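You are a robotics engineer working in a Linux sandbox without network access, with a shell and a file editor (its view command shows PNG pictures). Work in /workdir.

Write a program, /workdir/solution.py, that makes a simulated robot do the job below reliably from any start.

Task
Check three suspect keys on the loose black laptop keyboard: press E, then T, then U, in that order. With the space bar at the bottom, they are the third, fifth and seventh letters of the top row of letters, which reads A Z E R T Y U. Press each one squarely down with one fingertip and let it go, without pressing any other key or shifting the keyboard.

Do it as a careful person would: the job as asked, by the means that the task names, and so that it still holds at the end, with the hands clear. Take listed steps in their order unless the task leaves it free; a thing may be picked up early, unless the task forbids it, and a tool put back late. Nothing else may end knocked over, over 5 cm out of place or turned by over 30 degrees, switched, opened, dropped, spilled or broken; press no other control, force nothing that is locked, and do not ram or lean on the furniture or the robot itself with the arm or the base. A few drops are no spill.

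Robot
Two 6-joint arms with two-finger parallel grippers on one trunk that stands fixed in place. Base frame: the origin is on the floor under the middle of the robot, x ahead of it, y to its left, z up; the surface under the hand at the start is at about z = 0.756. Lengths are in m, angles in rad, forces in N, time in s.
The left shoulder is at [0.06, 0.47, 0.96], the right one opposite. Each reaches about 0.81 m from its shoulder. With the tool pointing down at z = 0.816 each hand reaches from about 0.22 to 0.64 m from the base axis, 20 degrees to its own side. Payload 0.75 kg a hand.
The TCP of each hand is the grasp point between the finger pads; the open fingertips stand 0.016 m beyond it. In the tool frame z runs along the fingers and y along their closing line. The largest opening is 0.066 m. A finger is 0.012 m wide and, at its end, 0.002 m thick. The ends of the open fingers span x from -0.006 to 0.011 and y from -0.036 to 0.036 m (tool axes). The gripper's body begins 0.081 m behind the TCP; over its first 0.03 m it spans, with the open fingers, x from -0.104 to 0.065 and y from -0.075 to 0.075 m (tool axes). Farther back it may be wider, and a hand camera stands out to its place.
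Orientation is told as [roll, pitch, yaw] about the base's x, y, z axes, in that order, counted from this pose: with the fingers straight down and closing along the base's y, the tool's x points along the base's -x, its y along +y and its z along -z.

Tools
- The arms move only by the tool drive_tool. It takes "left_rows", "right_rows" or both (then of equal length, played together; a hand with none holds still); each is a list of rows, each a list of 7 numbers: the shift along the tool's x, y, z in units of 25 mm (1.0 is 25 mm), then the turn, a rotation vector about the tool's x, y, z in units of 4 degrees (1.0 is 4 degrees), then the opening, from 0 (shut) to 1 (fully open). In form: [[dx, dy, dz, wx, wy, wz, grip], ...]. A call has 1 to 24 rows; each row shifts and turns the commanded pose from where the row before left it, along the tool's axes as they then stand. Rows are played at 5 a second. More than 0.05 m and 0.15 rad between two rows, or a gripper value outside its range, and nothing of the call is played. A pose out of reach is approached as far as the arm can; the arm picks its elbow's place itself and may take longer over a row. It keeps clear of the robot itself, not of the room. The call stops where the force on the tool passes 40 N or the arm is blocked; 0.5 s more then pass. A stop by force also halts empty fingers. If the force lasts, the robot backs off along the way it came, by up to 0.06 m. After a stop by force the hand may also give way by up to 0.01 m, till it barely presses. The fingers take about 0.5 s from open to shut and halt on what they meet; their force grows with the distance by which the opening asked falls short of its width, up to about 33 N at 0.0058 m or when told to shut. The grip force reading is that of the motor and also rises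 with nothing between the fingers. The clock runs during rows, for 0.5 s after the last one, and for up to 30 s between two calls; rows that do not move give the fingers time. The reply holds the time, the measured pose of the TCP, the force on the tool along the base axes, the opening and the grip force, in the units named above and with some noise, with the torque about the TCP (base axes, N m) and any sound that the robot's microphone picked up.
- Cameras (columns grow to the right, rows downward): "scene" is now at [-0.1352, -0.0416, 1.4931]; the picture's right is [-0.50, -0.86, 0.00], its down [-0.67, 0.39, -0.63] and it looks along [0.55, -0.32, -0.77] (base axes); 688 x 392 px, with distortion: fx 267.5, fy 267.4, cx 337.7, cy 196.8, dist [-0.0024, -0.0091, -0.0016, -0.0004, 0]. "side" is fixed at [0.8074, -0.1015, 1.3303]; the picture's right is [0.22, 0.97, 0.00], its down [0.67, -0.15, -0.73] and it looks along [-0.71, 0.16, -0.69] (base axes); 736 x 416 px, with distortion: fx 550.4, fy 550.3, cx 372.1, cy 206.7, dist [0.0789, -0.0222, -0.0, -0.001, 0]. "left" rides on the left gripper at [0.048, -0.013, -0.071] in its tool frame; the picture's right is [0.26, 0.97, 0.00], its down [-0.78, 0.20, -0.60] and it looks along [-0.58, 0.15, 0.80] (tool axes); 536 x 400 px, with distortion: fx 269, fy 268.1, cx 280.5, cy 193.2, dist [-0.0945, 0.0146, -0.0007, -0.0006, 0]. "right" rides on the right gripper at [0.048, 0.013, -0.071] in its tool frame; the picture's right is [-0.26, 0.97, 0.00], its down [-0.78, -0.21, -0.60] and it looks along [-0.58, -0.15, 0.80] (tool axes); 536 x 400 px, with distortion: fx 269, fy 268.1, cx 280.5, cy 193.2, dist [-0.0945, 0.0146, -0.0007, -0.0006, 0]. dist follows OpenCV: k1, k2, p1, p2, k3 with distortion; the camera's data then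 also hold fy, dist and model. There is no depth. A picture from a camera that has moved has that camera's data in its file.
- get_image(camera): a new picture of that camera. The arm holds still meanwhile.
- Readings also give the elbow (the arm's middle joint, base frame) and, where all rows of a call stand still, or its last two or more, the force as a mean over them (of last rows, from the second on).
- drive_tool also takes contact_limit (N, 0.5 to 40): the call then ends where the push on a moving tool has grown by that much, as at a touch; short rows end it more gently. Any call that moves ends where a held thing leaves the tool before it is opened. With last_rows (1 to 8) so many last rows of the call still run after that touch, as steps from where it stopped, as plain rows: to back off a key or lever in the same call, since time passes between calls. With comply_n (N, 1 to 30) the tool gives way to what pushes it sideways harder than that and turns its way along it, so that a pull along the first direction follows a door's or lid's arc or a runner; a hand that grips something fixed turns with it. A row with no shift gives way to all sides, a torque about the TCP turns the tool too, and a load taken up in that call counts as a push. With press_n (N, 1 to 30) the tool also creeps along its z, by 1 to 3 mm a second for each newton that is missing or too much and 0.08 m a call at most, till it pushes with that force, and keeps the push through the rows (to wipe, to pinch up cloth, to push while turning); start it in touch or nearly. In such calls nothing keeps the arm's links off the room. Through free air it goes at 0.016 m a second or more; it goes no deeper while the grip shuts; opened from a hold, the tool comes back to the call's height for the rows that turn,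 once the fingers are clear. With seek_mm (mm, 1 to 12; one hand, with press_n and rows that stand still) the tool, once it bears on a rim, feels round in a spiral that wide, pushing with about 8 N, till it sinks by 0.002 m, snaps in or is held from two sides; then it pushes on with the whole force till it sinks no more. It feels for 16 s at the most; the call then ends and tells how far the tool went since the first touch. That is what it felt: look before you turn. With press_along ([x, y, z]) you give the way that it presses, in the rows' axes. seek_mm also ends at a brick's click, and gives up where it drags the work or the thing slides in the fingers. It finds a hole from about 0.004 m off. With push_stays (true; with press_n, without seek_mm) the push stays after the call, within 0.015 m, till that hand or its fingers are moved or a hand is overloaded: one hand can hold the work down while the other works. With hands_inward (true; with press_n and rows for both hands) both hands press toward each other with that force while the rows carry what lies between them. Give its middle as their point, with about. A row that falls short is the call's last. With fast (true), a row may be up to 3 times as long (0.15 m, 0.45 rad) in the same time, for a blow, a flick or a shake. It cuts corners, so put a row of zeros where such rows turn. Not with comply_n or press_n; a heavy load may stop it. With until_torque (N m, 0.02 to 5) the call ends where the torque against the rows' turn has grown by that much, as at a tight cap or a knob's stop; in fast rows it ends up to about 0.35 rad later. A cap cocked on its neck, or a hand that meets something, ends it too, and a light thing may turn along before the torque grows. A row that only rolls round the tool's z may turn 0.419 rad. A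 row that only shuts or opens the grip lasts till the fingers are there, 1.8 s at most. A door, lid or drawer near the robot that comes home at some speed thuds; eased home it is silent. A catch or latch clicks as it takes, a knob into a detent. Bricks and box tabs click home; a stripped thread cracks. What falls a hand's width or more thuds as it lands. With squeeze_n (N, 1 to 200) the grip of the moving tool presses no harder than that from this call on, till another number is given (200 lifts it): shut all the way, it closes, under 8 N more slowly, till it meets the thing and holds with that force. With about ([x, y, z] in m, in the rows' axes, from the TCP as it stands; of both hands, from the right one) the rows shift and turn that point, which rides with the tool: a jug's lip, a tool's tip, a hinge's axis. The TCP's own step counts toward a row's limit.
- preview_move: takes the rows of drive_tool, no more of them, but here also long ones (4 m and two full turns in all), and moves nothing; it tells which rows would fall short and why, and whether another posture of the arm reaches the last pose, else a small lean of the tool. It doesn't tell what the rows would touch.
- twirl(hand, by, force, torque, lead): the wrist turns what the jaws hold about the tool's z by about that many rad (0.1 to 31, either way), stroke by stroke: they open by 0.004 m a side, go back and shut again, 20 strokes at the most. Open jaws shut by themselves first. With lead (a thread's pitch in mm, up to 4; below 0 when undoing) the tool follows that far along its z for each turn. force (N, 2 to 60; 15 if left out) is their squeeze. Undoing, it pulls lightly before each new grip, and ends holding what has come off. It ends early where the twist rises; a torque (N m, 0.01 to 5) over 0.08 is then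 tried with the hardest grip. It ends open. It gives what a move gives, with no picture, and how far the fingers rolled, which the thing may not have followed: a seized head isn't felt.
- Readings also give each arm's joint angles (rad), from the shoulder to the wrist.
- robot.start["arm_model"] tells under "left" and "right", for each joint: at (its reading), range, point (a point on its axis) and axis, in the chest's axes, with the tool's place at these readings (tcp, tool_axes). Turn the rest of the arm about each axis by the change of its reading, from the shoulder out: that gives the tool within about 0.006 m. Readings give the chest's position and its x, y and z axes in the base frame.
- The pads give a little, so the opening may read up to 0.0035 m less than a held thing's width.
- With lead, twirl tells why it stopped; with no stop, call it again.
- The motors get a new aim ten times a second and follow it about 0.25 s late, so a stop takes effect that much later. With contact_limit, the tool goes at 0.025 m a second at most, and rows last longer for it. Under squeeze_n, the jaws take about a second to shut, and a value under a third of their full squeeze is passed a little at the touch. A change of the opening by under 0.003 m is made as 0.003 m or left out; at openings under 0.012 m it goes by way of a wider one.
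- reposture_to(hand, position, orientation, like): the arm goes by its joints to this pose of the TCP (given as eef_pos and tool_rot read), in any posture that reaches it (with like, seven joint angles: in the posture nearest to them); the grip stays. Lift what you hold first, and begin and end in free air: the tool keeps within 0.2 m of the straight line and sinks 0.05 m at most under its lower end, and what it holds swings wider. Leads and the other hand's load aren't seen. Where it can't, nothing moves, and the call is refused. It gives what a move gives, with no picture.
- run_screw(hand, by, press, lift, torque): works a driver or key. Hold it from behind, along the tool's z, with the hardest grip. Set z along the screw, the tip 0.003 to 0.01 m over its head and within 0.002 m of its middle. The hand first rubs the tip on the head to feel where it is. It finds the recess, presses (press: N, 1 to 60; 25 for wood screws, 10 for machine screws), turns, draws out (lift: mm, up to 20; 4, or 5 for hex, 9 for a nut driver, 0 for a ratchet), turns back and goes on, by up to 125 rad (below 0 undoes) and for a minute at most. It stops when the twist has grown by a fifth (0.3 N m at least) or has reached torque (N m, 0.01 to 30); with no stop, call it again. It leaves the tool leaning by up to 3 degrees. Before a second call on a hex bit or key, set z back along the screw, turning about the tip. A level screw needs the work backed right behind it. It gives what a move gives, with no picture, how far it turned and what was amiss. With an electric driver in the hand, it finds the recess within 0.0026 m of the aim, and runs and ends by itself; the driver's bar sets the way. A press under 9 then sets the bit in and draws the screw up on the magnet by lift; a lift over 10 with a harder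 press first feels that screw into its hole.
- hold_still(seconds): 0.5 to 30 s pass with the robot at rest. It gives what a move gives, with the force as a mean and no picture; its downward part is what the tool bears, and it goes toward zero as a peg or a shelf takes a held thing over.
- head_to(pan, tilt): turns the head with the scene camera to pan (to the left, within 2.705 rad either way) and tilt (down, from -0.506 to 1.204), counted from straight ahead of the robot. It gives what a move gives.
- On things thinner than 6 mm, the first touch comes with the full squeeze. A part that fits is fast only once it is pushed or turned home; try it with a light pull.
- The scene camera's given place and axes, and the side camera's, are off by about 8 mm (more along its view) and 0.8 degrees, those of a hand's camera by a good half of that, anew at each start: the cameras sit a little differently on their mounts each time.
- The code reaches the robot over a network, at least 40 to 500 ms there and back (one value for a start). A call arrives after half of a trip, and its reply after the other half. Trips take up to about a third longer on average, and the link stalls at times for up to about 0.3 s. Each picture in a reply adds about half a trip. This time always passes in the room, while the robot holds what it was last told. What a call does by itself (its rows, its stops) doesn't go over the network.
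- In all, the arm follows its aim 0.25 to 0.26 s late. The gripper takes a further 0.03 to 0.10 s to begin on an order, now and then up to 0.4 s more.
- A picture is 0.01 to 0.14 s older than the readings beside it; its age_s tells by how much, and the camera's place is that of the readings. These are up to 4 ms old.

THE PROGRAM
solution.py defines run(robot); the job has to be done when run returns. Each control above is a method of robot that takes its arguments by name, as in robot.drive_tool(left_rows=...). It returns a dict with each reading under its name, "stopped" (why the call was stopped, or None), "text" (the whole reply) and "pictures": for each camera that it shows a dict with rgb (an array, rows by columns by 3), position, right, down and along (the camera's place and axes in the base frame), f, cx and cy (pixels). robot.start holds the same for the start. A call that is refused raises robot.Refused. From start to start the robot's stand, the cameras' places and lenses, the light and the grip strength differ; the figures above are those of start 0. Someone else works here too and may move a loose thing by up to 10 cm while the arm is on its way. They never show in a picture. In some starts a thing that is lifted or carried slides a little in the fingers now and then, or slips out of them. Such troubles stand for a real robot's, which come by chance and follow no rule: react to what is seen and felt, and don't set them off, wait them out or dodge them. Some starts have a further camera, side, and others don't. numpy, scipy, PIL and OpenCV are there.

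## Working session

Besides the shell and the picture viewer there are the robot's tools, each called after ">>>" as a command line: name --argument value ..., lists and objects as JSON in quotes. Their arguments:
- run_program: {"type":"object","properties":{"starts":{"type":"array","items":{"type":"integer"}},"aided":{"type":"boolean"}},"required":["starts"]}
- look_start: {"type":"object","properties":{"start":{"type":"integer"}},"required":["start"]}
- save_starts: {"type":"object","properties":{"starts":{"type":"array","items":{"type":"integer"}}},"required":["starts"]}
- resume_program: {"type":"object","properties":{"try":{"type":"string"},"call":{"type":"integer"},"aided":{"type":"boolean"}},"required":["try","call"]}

Start 0 reads:
clock: 0.0
left_eef_pos: [0.3927, 0.1418, 0.9332]
left_tool_rot: [0.007, 0.007, 0.0]
left_wrist_force: [-0.8, -0.1, -0.4]
left_moment: [0.0, 0.02, -0.01]
left_gripper_width: 0.066
left_finger_force: 0.1
left_joint angles: [0.778, 0.429, 0.0, 1.395, 0.0, 1.33, 0.777]
left_elbow: [0.187, 0.344, 1.2079]
right_eef_pos: [0.3302, -0.1273, 1.0187]
right_tool_rot: [-0.013, 0.005, 0.002]
right_wrist_force: [0.3, -1.2, 0.1]
right_moment: [-0.02, 0.04, 0.0]
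right_gripper_width: 0.066
right_finger_force: 0.1
right_joint angles: [0.904, 0.276, 0.0, 1.34, -0.003, 1.538, 0.902]
right_elbow: [0.1462, -0.3611, 1.232]
chest position: [0.0001, 0.0001, 0.9601]
chest axes: [[1.0, 0.0003, 0.0], [-0.0003, 1.0, 0.0], [0.0, 0.0, 1.0]]
head pan, tilt: [-0.525, 0.885]
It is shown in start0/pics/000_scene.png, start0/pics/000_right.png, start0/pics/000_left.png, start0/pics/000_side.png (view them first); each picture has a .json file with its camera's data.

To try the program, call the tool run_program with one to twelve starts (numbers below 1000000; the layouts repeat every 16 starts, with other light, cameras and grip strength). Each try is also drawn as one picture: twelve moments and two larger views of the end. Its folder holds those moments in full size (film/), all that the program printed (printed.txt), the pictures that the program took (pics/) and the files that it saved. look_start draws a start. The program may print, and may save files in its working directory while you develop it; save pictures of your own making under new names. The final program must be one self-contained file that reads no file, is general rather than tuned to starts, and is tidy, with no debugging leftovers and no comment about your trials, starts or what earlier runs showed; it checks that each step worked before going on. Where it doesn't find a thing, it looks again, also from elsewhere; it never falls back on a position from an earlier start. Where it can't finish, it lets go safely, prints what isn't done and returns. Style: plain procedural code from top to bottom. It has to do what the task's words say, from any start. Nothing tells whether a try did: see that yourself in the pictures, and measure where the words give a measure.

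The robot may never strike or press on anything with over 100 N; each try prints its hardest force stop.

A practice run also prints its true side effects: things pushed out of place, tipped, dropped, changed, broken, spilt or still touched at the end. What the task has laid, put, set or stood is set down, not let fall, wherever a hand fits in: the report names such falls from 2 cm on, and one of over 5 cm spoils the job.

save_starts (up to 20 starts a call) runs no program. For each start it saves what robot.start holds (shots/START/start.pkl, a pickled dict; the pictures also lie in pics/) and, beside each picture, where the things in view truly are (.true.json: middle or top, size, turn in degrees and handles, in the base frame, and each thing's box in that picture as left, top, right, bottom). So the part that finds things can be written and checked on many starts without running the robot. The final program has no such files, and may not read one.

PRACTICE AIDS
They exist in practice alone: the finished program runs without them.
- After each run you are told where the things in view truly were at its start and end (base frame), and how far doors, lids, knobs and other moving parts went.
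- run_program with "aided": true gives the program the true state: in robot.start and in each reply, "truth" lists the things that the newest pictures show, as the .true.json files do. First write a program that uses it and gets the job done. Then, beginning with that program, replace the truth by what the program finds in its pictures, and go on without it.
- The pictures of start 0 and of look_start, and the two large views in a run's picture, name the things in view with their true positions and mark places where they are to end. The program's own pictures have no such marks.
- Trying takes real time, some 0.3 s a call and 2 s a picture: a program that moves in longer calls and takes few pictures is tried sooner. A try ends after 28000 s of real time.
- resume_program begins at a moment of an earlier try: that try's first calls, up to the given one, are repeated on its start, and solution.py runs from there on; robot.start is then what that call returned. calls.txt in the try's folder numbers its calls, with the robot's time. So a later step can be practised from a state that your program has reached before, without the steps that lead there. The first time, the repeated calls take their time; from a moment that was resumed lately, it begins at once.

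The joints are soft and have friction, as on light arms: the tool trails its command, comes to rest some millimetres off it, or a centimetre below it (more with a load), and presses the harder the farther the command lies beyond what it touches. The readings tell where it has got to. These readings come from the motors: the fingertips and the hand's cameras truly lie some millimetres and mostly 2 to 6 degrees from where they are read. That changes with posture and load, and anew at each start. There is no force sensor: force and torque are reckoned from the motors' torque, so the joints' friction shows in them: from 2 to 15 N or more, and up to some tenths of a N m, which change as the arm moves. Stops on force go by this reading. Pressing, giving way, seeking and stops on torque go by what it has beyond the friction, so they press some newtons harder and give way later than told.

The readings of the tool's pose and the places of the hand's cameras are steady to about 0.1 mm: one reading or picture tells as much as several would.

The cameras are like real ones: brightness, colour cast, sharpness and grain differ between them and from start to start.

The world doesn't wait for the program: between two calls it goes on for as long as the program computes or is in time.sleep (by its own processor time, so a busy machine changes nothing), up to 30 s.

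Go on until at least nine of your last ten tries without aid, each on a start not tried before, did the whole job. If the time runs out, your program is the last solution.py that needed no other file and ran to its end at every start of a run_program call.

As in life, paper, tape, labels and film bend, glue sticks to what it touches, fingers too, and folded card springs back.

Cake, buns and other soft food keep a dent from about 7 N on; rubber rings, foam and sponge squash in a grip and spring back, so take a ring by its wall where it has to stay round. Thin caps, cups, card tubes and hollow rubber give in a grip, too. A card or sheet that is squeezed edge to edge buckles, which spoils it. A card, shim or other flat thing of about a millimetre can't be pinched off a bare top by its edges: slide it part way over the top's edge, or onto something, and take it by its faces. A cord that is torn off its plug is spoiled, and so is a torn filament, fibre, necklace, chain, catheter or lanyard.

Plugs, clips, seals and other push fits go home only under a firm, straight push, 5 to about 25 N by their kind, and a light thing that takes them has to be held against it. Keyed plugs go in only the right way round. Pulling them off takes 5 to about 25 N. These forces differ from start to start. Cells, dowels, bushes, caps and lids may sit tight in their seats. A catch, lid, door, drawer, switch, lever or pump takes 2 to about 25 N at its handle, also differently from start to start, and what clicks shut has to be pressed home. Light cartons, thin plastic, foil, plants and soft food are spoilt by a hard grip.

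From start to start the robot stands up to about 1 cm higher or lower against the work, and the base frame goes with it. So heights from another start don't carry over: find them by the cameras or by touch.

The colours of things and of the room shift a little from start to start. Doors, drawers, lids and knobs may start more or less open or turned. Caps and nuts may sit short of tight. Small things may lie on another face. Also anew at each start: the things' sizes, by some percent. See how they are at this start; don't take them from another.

```bash
cd /workdir; ls -laR . | head -50; cat start0/pics/*.json; nproc; python3 -c "import cv2, scipy, numpy; print(cv2.__version__, scipy.__version__, numpy.__version__)"; pip list 2>/dev/null
```

```text
.:
total 16
drwxr-xr-x  4 agent agent 4096 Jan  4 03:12 .
drwxr-xr-x 22 root  root  4096 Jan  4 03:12 ..
drwxr-xr-x  2 agent agent 4096 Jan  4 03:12 pics
drwxr-xr-x  3 agent agent 4096 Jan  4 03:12 start0

./pics:
total 8
drwxr-xr-x 2 agent agent 4096 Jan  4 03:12 .
drwxr-xr-x 4 agent agent 4096 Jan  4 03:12 ..

./start0:
total 12
drwxr-xr-x 3 agent agent 4096 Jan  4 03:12 .
drwxr-xr-x 4 agent agent 4096 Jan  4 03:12 ..
drwxr-xr-x 2 agent agent 4096 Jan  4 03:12 pics

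./start0/pics:
total 1724
drwxr-xr-x 2 agent agent   4096 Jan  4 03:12 .
drwxr-xr-x 3 agent agent   4096 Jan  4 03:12 ..
-rw-r--r-- 1 agent agent    276 Jan  1  1970 000_left.json
-rw-r--r-- 1 agent agent 371630 Jan  1  1970 000_left.png
-rw-r--r-- 1 agent agent    279 Jan  1  1970 000_right.json
-rw-r--r-- 1 agent agent 390222 Jan  1  1970 000_right.png
-rw-r--r-- 1 agent agent    281 Jan  1  1970 000_scene.json
-rw-r--r-- 1 agent agent 464366 Jan  1  1970 000_scene.png
-rw-r--r-- 1 agent agent    273 Jan  1  1970 000_side.json
-rw-r--r-- 1 agent agent 504010 Jan  1  1970 000_side.png
{"position": [0.3452, 0.129, 1.0041], "right": [-0.2556, 0.9667, 0.0091], "down": [0.7805, 0.2007, 0.592], "along": [0.5705, 0.1584, -0.8059], "f": 269.0, "cx": 280.5, "cy": 193.2, "fy": 268.1, "dist": [-0.0945, 0.0146, -0.0007, -0.0006, 0], "model": "radial", "age_s": 0.039}{"position": [0.2828, -0.1139, 1.0898], "right": [0.2549, 0.9669, -0.0133], "down": [0.7792, -0.1972, 0.595], "along": [0.5727, -0.162, -0.8036], "f": 269.0, "cx": 280.5, "cy": 193.2, "fy": 268.1, "dist": [-0.0945, 0.0146, -0.0007, -0.0006, 0], "model": "radial", "age_s": 0.043}{"position": [-0.1352, -0.0416, 1.4931], "right": [-0.5018, -0.865, 0.0], "down": [-0.6697, 0.3885, -0.6329], "along": [0.5475, -0.3176, -0.7742], "f": 267.5, "cx": 337.7, "cy": 196.8, "fy": 267.4, "dist": [-0.0024, -0.0091, -0.0016, -0.0004, 0], "model": "radial", "age_s": 0.043}{"position": [0.8074, -0.1015, 1.3303], "right": [0.2221, 0.975, 0.0], "down": [0.6697, -0.1525, -0.7268], "along": [-0.7087, 0.1614, -0.6868], "f": 550.4, "cx": 372.1, "cy": 206.7, "fy": 550.3, "dist": [0.0789, -0.0222, -0.0, -0.001, 0], "model": "radial", "age_s": 0.033}2
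4.12.0 1.16.1 2.3.5
```

View /workdir/start0/pics/000_scene.png

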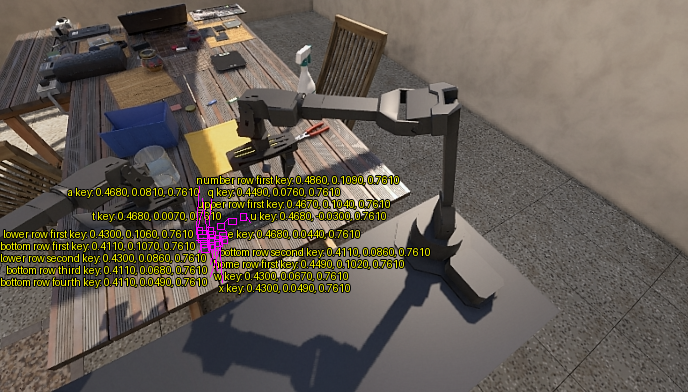

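View /workdir/start0/pics/000_right.png

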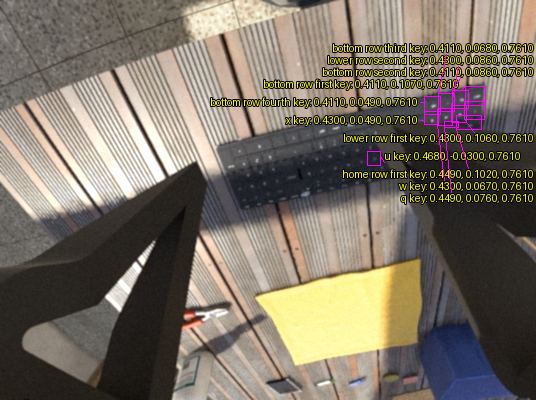

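View /workdir/start0/pics/000_left.png

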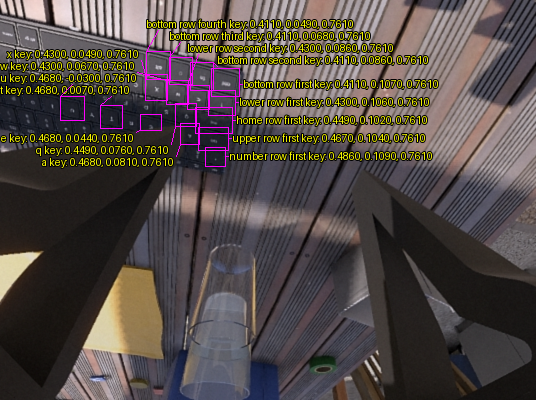

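View /workdir/start0/pics/000_side.png

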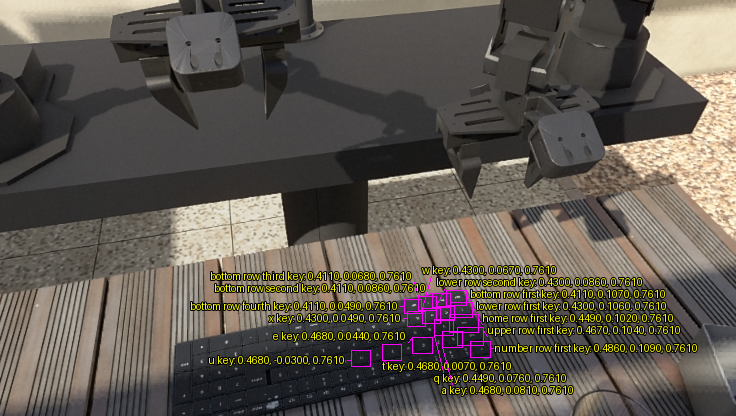

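>>> save_starts --starts '[0,1,2,3,4,5,6,7,8,9,10,11,12,13,14,15]'

```text
shots/0: start.pkl, pics/000_scene.true.json, pics/000_right.true.json, pics/000_left.true.json, pics/000_side.true.json
shots/1: start.pkl, pics/000_scene.true.json, pics/000_right.true.json, pics/000_left.true.json, pics/000_side.true.json
shots/2: start.pkl, pics/000_scene.true.json, pics/000_right.true.json, pics/000_left.true.json, pics/000_side.true.json
shots/3: start.pkl, pics/000_scene.true.json, pics/000_right.true.json, pics/000_left.true.json, pics/000_side.true.json
shots/4: start.pkl, pics/000_scene.true.json, pics/000_right.true.json, pics/000_left.true.json, pics/000_side.true.json
shots/5: start.pkl, pics/000_scene.true.json, pics/000_right.true.json, pics/000_left.true.json, pics/000_side.true.json
shots/6: start.pkl, pics/000_scene.true.json, pics/000_right.true.json, pics/000_left.true.json, pics/000_side.true.json
shots/7: start.pkl, pics/000_scene.true.json, pics/000_right.true.json, pics/000_left.true.json, pics/000_side.true.json
shots/8: start.pkl, pics/000_scene.true.json, pics/000_right.true.json, pics/000_left.true.json, pics/000_side.true.json
shots/9: start.pkl, pics/000_scene.true.json, pics/000_right.true.json, pics/000_left.true.json, pics/000_side.true.json
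shots/10: start.pkl, pics/000_scene.true.json, pics/000_right.true.json, pics/000_left.true.json, pics/000_side.true.json
shots/11: start.pkl, pics/000_scene.true.json, pics/000_right.true.json, pics/000_left.true.json, pics/000_side.true.json
shots/12: start.pkl, pics/000_scene.true.json, pics/000_right.true.json, pics/000_left.true.json, pics/000_side.true.json
shots/13: start.pkl, pics/000_scene.true.json, pics/000_right.true.json, pics/000_left.true.json, pics/000_side.true.json
shots/14: start.pkl, pics/000_scene.true.json, pics/000_right.true.json, pics/000_left.true.json, pics/000_side.true.json
shots/15: start.pkl, pics/000_scene.true.json, pics/000_right.true.json, pics/000_left.true.json, pics/000_side.true.json
```

```bash
cd /workdir; ls shots/0 shots/0/pics; python3 -c "
import pickle,json
s=pickle.load(open('shots/0/start.pkl','rb'))
for k,v in s.items():
    if k=='pictures':
        for c,p in v.items(): print(c,{a:(b if a!='rgb' else b.shape) for a,b in p.items()})
    else: print(k,repr(v))
"; cat shots/0/pics/000_side.true.json
```

```text
shots/0:
pics
start.pkl

shots/0/pics:
000_left.json
000_left.png
000_left.true.json
000_right.json
000_right.png
000_right.true.json
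000_scene.json
000_scene.png
000_scene.true.json
000_side.json
000_side.png
000_side.true.json
stopped None
text 'clock: 0.0\nleft_eef_pos: [0.3927, 0.1418, 0.9332]\nleft_tool_rot: [0.007, 0.007, 0.0]\nleft_wrist_force: [-0.8, -0.1, -0.4]\nleft_moment: [0.0, 0.02, -0.01]\nleft_gripper_width: 0.066\nleft_finger_force: 0.1\nleft_joint angles: [0.778, 0.429, 0.0, 1.395, 0.0, 1.33, 0.777]\nleft_elbow: [0.187, 0.344, 1.2079]\nright_eef_pos: [0.3302, -0.1273, 1.0187]\nright_tool_rot: [-0.013, 0.005, 0.002]\nright_wrist_force: [0.3, -1.2, 0.1]\nright_moment: [-0.02, 0.04, 0.0]\nright_gripper_width: 0.066\nright_finger_force: 0.1\nright_joint angles: [0.904, 0.276, 0.0, 1.34, -0.003, 1.538, 0.902]\nright_elbow: [0.1462, -0.3611, 1.232]\nchest position: [0.0001, 0.0001, 0.9601]\nchest axes: [[1.0, 0.0003, 0.0], [-0.0003, 1.0, 0.0], [0.0, 0.0, 1.0]]\nhead pan, tilt: [-0.525, 0.885]'
clock 0.0
left_eef_pos [0.3927, 0.1418, 0.9332]
left_tool_rot [0.007, 0.007, 0.0]
left_wrist_force [-0.8, -0.1, -0.4]
left_moment [0.0, 0.02, -0.01]
left_gripper_width 0.066
left_finger_force 0.1
left_joint angles [0.778, 0.429, 0.0, 1.395, 0.0, 1.33, 0.777]
left_elbow [0.187, 0.344, 1.2079]
right_eef_pos [0.3302, -0.1273, 1.0187]
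right_tool_rot [-0.013, 0.005, 0.002]
right_wrist_force [0.3, -1.2, 0.1]
right_moment [-0.02, 0.04, 0.0]
right_gripper_width 0.066
right_finger_force 0.1
right_joint angles [0.904, 0.276, 0.0, 1.34, -0.003, 1.538, 0.902]
right_elbow [0.1462, -0.3611, 1.232]
chest position [0.0001, 0.0001, 0.9601]
chest axes [[1.0, 0.0003, 0.0], [-0.0003, 1.0, 0.0], [0.0, 0.0, 1.0]]
head pan, tilt [-0.525, 0.885]
scene {'position': array([-0.1352, -0.0416,  1.4931]), 'right': array([-0.5018, -0.865 ,  0.    ]), 'down': array([-0.6697,  0.3885, -0.6329]), 'along': array([ 0.5475, -0.3176, -0.7742]), 'f': 267.5, 'cx': 337.7, 'cy': 196.8, 'fy': 267.4, 'dist': array([-0.0024, -0.0091, -0.0016, -0.0004,  0.    ]), 'model': 'radial', 'age_s': 0.043, 'rgb': (392, 688, 3)}
right {'position': array([ 0.2828, -0.1139,  1.0898]), 'right': array([ 0.2549,  0.9669, -0.0133]), 'down': array([ 0.7792, -0.1972,  0.595 ]), 'along': array([ 0.5727, -0.162 , -0.8036]), 'f': 269.0, 'cx': 280.5, 'cy': 193.2, 'fy': 268.1, 'dist': array([-0.0945,  0.0146, -0.0007, -0.0006,  0.    ]), 'model': 'radial', 'age_s': 0.043, 'rgb': (400, 536, 3)}
left {'position': array([0.3452, 0.129 , 1.0041]), 'right': array([-0.2556,  0.9667,  0.0091]), 'down': array([0.7805, 0.2007, 0.592 ]), 'along': array([ 0.5705,  0.1584, -0.8059]), 'f': 269.0, 'cx': 280.5, 'cy': 193.2, 'fy': 268.1, 'dist': array([-0.0945,  0.0146, -0.0007, -0.0006,  0.    ]), 'model': 'radial', 'age_s': 0.039, 'rgb': (400, 536, 3)}
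side {'position': array([ 0.8074, -0.1015,  1.3303]), 'right': array([0.2221, 0.975 , 0.    ]), 'down': array([ 0.6697, -0.1525, -0.7268]), 'along': array([-0.7087,  0.1614, -0.6868]), 'f': 550.4, 'cx': 372.1, 'cy': 206.7, 'fy': 550.3, 'dist': array([ 0.0789, -0.0222, -0.    , -0.001 ,  0.    ]), 'model': 'radial', 'age_s': 0.033, 'rgb': (416, 736, 3)}
arm_model {'left': {'at': [0.77877, 0.42987, 0.00017, 1.39382, 0.00052, 1.32924, 0.7772], 'range': [[-3.05433, 3.05433], [-1.81514, 1.22173], [0.0, 0.0], [0.03491, 3.10669], [-3.05433, 3.05433], [-1.8326, 2.19911], [-3.05433, 3.05433]], 'point': [[0.06, 0.47, -0.0481], [0.06, 0.47, 0.0], [0.06, 0.47, 0.0], [0.1875, 0.3442, 0.2479], [0.3254, 0.2081, 0.1978], [0.3943, 0.1401, 0.1728], [0.3934, 0.141, 0.0681]], 'axis': [[0.0, 0.0, -1.0], [0.7024, 0.7118, 0.0], [0.0, 0.0, 0.0], [0.7024, 0.7118, 0.0], [-0.6891, 0.68, 0.2503], [0.7023, 0.7119, -0.0005], [0.0085, -0.0077, 0.9999]], 'slides': [False, False, False, False, False, False, False], 'tcp': [0.3926, 0.1417, -0.0269], 'tool_axes': [[-1.0, 0.0007, 0.0077], [0.0008, 1.0, 0.0077], [-0.0077, 0.0077, -0.9999]]}, 'right': {'at': [0.90391, 0.27629, 0.0, 1.34094, -0.00262, 1.53729, 0.90251], 'range': [[-3.05433, 3.05433], [-1.81514, 1.22173], [0.0, 0.0], [0.03491, 3.10669], [-3.05433, 3.05433], [-1.8326, 2.19911], [-3.05433, 3.05433]], 'point': [[0.06, -0.47, -0.048], [0.06, -0.47, 0.0], [0.06, -0.47, 0.0], [0.1461, -0.3607, 0.2724], [0.2696, -0.2037, 0.2631], [0.3314, -0.1252, 0.2585], [0.3308, -0.1264, 0.1537]], 'axis': [[0.0, 0.0, 1.0], [-0.7858, 0.6185, 0.0], [0.0, 0.0, 0.0], [-0.7858, 0.6185, 0.0], [0.6178, 0.7849, -0.0464], [-0.7859, 0.6184, -0.0026], [-0.0059, -0.0118, -0.9999]], 'slides': [False, False, False, False, False, False, False], 'tcp': [0.3303, -0.1275, 0.0587],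 'tool_axes': [[-1.0, -0.0007, 0.0051], [-0.0008, 0.9999, -0.0118], [-0.0051, -0.0118, -0.9999]]}}
{"time_s": 0.0, "things": [{"name": "e key", "centre": [0.468, 0.044, 0.761], "moves": "slides", "axis": [0.0, 0.0, -1.0], "now": -0.0, "shut_open": [0.0, 0.002], "box": [412, 337, 432, 353]}, {"name": "t key", "centre": [0.468, 0.007, 0.761], "moves": "slides", "axis": [0.0, 0.0, -1.0], "now": -0.0, "shut_open": [0.0, 0.002], "box": [382, 344, 401, 360]}, {"name": "u key", "centre": [0.468, -0.03, 0.761], "moves": "slides", "axis": [0.0, 0.0, -1.0], "now": -0.0, "shut_open": [0.0, 0.002], "box": [351, 350, 370, 366]}, {"name": "bottom row first key", "centre": [0.411, 0.107, 0.761], "moves": "slides", "axis": [0.0, 0.0, -1.0], "now": -0.0, "shut_open": [0.0, 0.002], "box": [446, 290, 466, 305]}, {"name": "lower row first key", "centre": [0.43, 0.106, 0.761], "moves": "slides", "axis": [0.0, 0.0, -1.0], "now": -0.0, "shut_open": [0.0, 0.002], "box": [450, 302, 472, 317]}, {"name": "bottom row second key", "centre": [0.411, 0.086, 0.761], "moves": "slides", "axis": [0.0, 0.0, -1.0], "now": -0.0, "shut_open": [0.0, 0.002], "box": [432, 293, 450, 307]}, {"name": "lower row second key", "centre": [0.43, 0.086, 0.761], "moves": "slides", "axis": [0.0, 0.0, -1.0], "now": -0.0, "shut_open": [0.0, 0.002], "box": [436, 306, 454, 320]}, {"name": "home row first key", "centre": [0.449, 0.102, 0.761], "moves": "slides", "axis": [0.0, 0.0, -1.0], "now": -0.0, "shut_open": [0.0, 0.002], "box": [449, 314, 478, 332]}, {"name": "bottom row third key", "centre": [0.411, 0.068, 0.761], "moves": "slides", "axis": [0.0, 0.0, -1.0], "now": -0.0, "shut_open": [0.0, 0.002], "box": [418, 296, 436, 310]}, {"name": "upper row first key", "centre": [0.467, 0.104, 0.761], "moves": "slides", "axis": [0.0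, 0.0, -1.0], "now": -0.0, "shut_open": [0.0, 0.002], "box": [457, 327, 483, 345]}, {"name": "w key", "centre": [0.43, 0.067, 0.761], "moves": "slides", "axis": [0.0, 0.0, -1.0], "now": -0.0, "shut_open": [0.0, 0.002], "box": [422, 308, 440, 323]}, {"name": "q key", "centre": [0.449, 0.076, 0.761], "moves": "slides", "axis": [0.0, 0.0, -1.0], "now": -0.0, "shut_open": [0.0, 0.002], "box": [434, 319, 453, 335]}, {"name": "bottom row fourth key", "centre": [0.411, 0.049, 0.761], "moves": "slides", "axis": [0.0, 0.0, -1.0], "now": -0.0, "shut_open": [0.0, 0.002], "box": [404, 299, 421, 313]}, {"name": "a key", "centre": [0.468, 0.081, 0.761], "moves": "slides", "axis": [0.0, 0.0, -1.0], "now": -0.0, "shut_open": [0.0, 0.002], "box": [442, 331, 462, 347]}, {"name": "number row first key", "centre": [0.486, 0.109, 0.761], "moves": "slides", "axis": [0.0, 0.0, -1.0], "now": -0.0, "shut_open": [0.0, 0.002], "box": [470, 341, 490, 357]}, {"name": "x key", "centre": [0.43, 0.049, 0.761], "moves": "slides", "axis": [0.0, 0.0, -1.0], "now": -0.0, "shut_open": [0.0, 0.002], "box": [407, 311, 425, 326]}]}
```

```bash
cd /workdir; mkdir -p work; cat > work/mont.py <<'E'
import pickle,json,sys,cv2,numpy as np,glob
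def load(i): return pickle.load(open(f'shots/{i}/start.pkl','rb'))
for cam in ['scene','left','right','side']:
    for part in range(2):
        ims=[]
        for i in range(part*8,part*8+8):
            s=load(i)
            if cam in s['pictures']:
                im=s['pictures'][cam]['rgb'][:,:,::-1].copy()
            else: im=np.zeros((400,600,3),np.uint8)
            im=cv2.resize(im,(640,400)) if cam in('scene','side') else cv2.resize(im,(536,400))
            cv2.putText(im,str(i),(5,25),0,1,(0,255,0),2)
            ims.append(im)
        ims.append(np.zeros_like(ims[0]))
        cv2.imwrite(f'work/m_{cam}_{part}.png',np.vstack([np.hstack(ims[k*3:k*3+3]) for k in range(3)]))
for i in range(16):
    s=load(i)
    T={}
    for f in glob.glob(f'shots/{i}/pics/*.true.json'):
        for t in json.load(open(f))['things']: T[t['name']]=t
    e=np.array(T['e key']['centre']);u=np.array(T['u key']['centre'])
    d=u-e
    print(i,e,u,round(np.linalg.norm(d)/4,4),round(np.degrees(np.arctan2(d[0],-d[1])),1),s['left_eef_pos'],s['right_eef_pos'],s['head pan, tilt'],list(s['pictures']),[n for n in T if 'key' not in n], len(T))
    print('   ',[(c,p['rgb'].shape,p['f']) for c,p in s['pictures'].items()], s['left_tool_rot'], s['right_tool_rot'])
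E
python3 work/mont.py
```

```text
0 [0.468 0.044 0.761] [ 0.468 -0.03   0.761] 0.0185 0.0 [0.3927, 0.1418, 0.9332] [0.3302, -0.1273, 1.0187] [-0.525, 0.885] ['scene', 'right', 'left', 'side'] [] 16
    [('scene', (392, 688, 3), 267.5), ('right', (400, 536, 3), 269.0), ('left', (400, 536, 3), 269.0), ('side', (416, 736, 3), 550.4)] [0.007, 0.007, 0.0] [-0.013, 0.005, 0.002]
1 [0.476 0.086 0.774] [0.469 0.012 0.774] 0.0186 -5.4 [0.436, 0.283, 1.0111] [0.2818, -0.0695, 1.0469] [-0.194, 0.73] ['scene', 'right', 'left', 'side'] [] 16
    [('scene', (392, 688, 3), 329.0), ('right', (400, 536, 3), 269.0), ('left', (400, 536, 3), 269.0), ('side', (416, 736, 3), 550.4)] [0.007, 0.011, -0.002] [-0.013, 0.007, 0.0]
2 [0.476 0.075 0.756] [0.484 0.001 0.756] 0.0186 6.2 [0.3197, 0.1532, 1.0163] [0.3299, -0.1271, 1.0217] [0.463, 1.033] ['scene', 'right', 'left', 'side'] [] 16
    [('scene', (392, 688, 3), 301.8), ('right', (400, 536, 3), 269.0), ('left', (400, 536, 3), 269.0), ('side', (416, 736, 3), 550.4)] [0.01, 0.007, -0.002] [-0.009, 0.007, 0.0]
3 [0.449 0.131 0.772] [0.457 0.058 0.772] 0.0184 6.3 [0.4553, 0.307, 0.9697] [0.2834, -0.0581, 0.9515] [-0.026, 0.948] ['scene', 'right', 'left', 'side'] ['drinking glass'] 16
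    [('scene', (392, 688, 3), 337.7), ('right', (400, 536, 3), 269.0), ('left', (400, 536, 3), 269.0), ('side', (416, 736, 3), 550.4)] [0.005, 0.01, -0.002] [-0.012, 0.007, 0.002]
4 [0.468 0.098 0.764] [0.471 0.024 0.764] 0.0185 2.3 [0.3499, 0.2287, 1.0238] [0.3416, -0.0919, 1.0183] [0.183, 1.012] ['scene', 'right', 'left', 'side'] [] 16
    [('scene', (392, 688, 3), 291.6), ('right', (400, 536, 3), 269.0), ('left', (400, 536, 3), 269.0), ('side', (416, 736, 3), 550.4)] [0.009, 0.01, -0.002] [-0.012, 0.01, 0.0]
5 [0.509 0.668 0.767] [0.566 0.621 0.767] 0.0185 50.5 [0.3128, 0.3838, 1.0273] [0.2878, 0.0189, 0.9146] [0.557, 0.831] ['scene', 'right', 'left', 'side'] [] 16
    [('scene', (392, 688, 3), 297.2), ('right', (400, 536, 3), 269.0), ('left', (400, 536, 3), 269.0), ('side', (416, 736, 3), 550.4)] [0.003, 0.009, -0.002] [-0.016, 0.007, 0.002]
6 [0.426 0.036 0.756] [ 0.431 -0.038  0.756] 0.0185 3.9 [0.3849, 0.1631, 0.9866] [0.4138, -0.2104, 0.979] [-0.19, 1.033] ['scene', 'right', 'left', 'side'] [] 16
    [('scene', (392, 688, 3), 336.7), ('right', (400, 536, 3), 269.0), ('left', (400, 536, 3), 269.0), ('side', (416, 736, 3), 550.4)] [0.01, 0.011, 0.0] [-0.007, 0.011, 0.002]
7 [0.425 0.108 0.759] [0.428 0.034 0.759] 0.0185 2.3 [0.432, 0.3349, 0.9727] [0.2857, -0.0436, 0.9075] [0.108, 0.723] ['scene', 'right', 'left', 'side'] [] 16
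    [('scene', (392, 688, 3), 281.9), ('right', (400, 536, 3), 269.0), ('left', (400, 536, 3), 269.0), ('side', (416, 736, 3), 550.4)] [0.003, 0.011, -0.002] [-0.012, 0.009, 0.002]
8 [0.472 0.009 0.769] [ 0.463 -0.065  0.769] 0.0186 -6.9 [0.3409, 0.0974, 1.0282] [0.3654, -0.2031, 1.0159] [-0.112, 0.639] ['scene', 'right', 'left', 'side'] [] 16
    [('scene', (392, 688, 3), 263.2), ('right', (400, 536, 3), 269.0), ('left', (400, 536, 3), 269.0), ('side', (416, 736, 3), 550.4)] [0.011, 0.007, 0.0] [-0.007, 0.009, 0.002]
9 [0.469 0.102 0.759] [0.47  0.028 0.759] 0.0185 0.8 [0.4465, 0.3041, 1.0096] [0.4052, -0.0986, 0.9389] [0.485, 1.058] ['scene', 'right', 'left', 'side'] [] 16
    [('scene', (392, 688, 3), 325.5), ('right', (400, 536, 3), 269.0), ('left', (400, 536, 3), 269.0), ('side', (416, 736, 3), 550.4)] [0.007, 0.012, -0.002] [-0.011, 0.009, 0.001]
10 [0.468 0.007 0.757] [ 0.462 -0.067  0.757] 0.0186 -4.6 [0.384, 0.1654, 0.9418] [0.3679, -0.1977, 0.934] [-0.23, 1.005] ['scene', 'right', 'left', 'side'] [] 16
    [('scene', (392, 688, 3), 336.2), ('right', (400, 536, 3), 269.0), ('left', (400, 536, 3), 269.0), ('side', (416, 736, 3), 550.4)] [0.009, 0.01, 0.0] [-0.007, 0.009, 0.002]
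11 [0.46  0.047 0.767] [ 0.462 -0.027  0.767] 0.0185 1.5 [0.3734, 0.1877, 0.9426] [0.374, -0.1875, 1.0123] [-0.298, 0.923] ['scene', 'right', 'left', 'side'] [] 16
    [('scene', (392, 688, 3), 290.3), ('right', (400, 536, 3), 269.0), ('left', (400, 536, 3), 269.0), ('side', (416, 736, 3), 550.4)] [0.01, 0.009, -0.001] [-0.009, 0.01, 0.002]
12 [0.49  0.033 0.77 ] [ 0.491 -0.041  0.77 ] 0.0185 0.8 [0.3134, 0.1657, 1.0437] [0.3803, -0.1732, 0.9745] [-0.265, 0.731] ['scene', 'right', 'left', 'side'] [] 16
    [('scene', (392, 688, 3), 300.2), ('right', (400, 536, 3), 269.0), ('left', (400, 536, 3), 269.0), ('side', (416, 736, 3), 550.4)] [0.01, 0.009, 0.0] [-0.011, 0.01, 0.002]
13 [0.486 0.033 0.772] [ 0.479 -0.04   0.772] 0.0183 -5.5 [0.3762, 0.1814, 1.0061] [0.3855, -0.1605, 0.9578] [0.028, 0.817] ['scene', 'right', 'left', 'side'] [] 16
    [('scene', (392, 688, 3), 322.2), ('right', (400, 536, 3), 269.0), ('left', (400, 536, 3), 269.0), ('side', (416, 736, 3), 550.4)] [0.007, 0.01, 0.0] [-0.009, 0.01, 0.001]
14 [0.495 0.022 0.772] [ 0.496 -0.052  0.772] 0.0185 0.8 [0.3334, 0.1206, 1.0453] [0.3667, -0.2002, 0.9472] [0.01, 0.651] ['scene', 'right', 'left', 'side'] [] 16
    [('scene', (392, 688, 3), 334.5), ('right', (400, 536, 3), 269.0), ('left', (400, 536, 3), 269.0), ('side', (416, 736, 3), 550.4)] [0.012, 0.009, 0.002] [-0.01, 0.009, 0.003]
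15 [0.485 0.025 0.771] [ 0.478 -0.049  0.771] 0.0186 -5.4 [0.3385, 0.1047, 1.0436] [0.3779, -0.1777, 0.9728] [-0.37, 0.831] ['scene', 'right', 'left', 'side'] [] 16
    [('scene', (392, 688, 3), 278.2), ('right', (400, 536, 3), 269.0), ('left', (400, 536, 3), 269.0), ('side', (416, 736, 3), 550.4)] [0.014, 0.009, 0.0] [-0.009, 0.011, 0.002]
```

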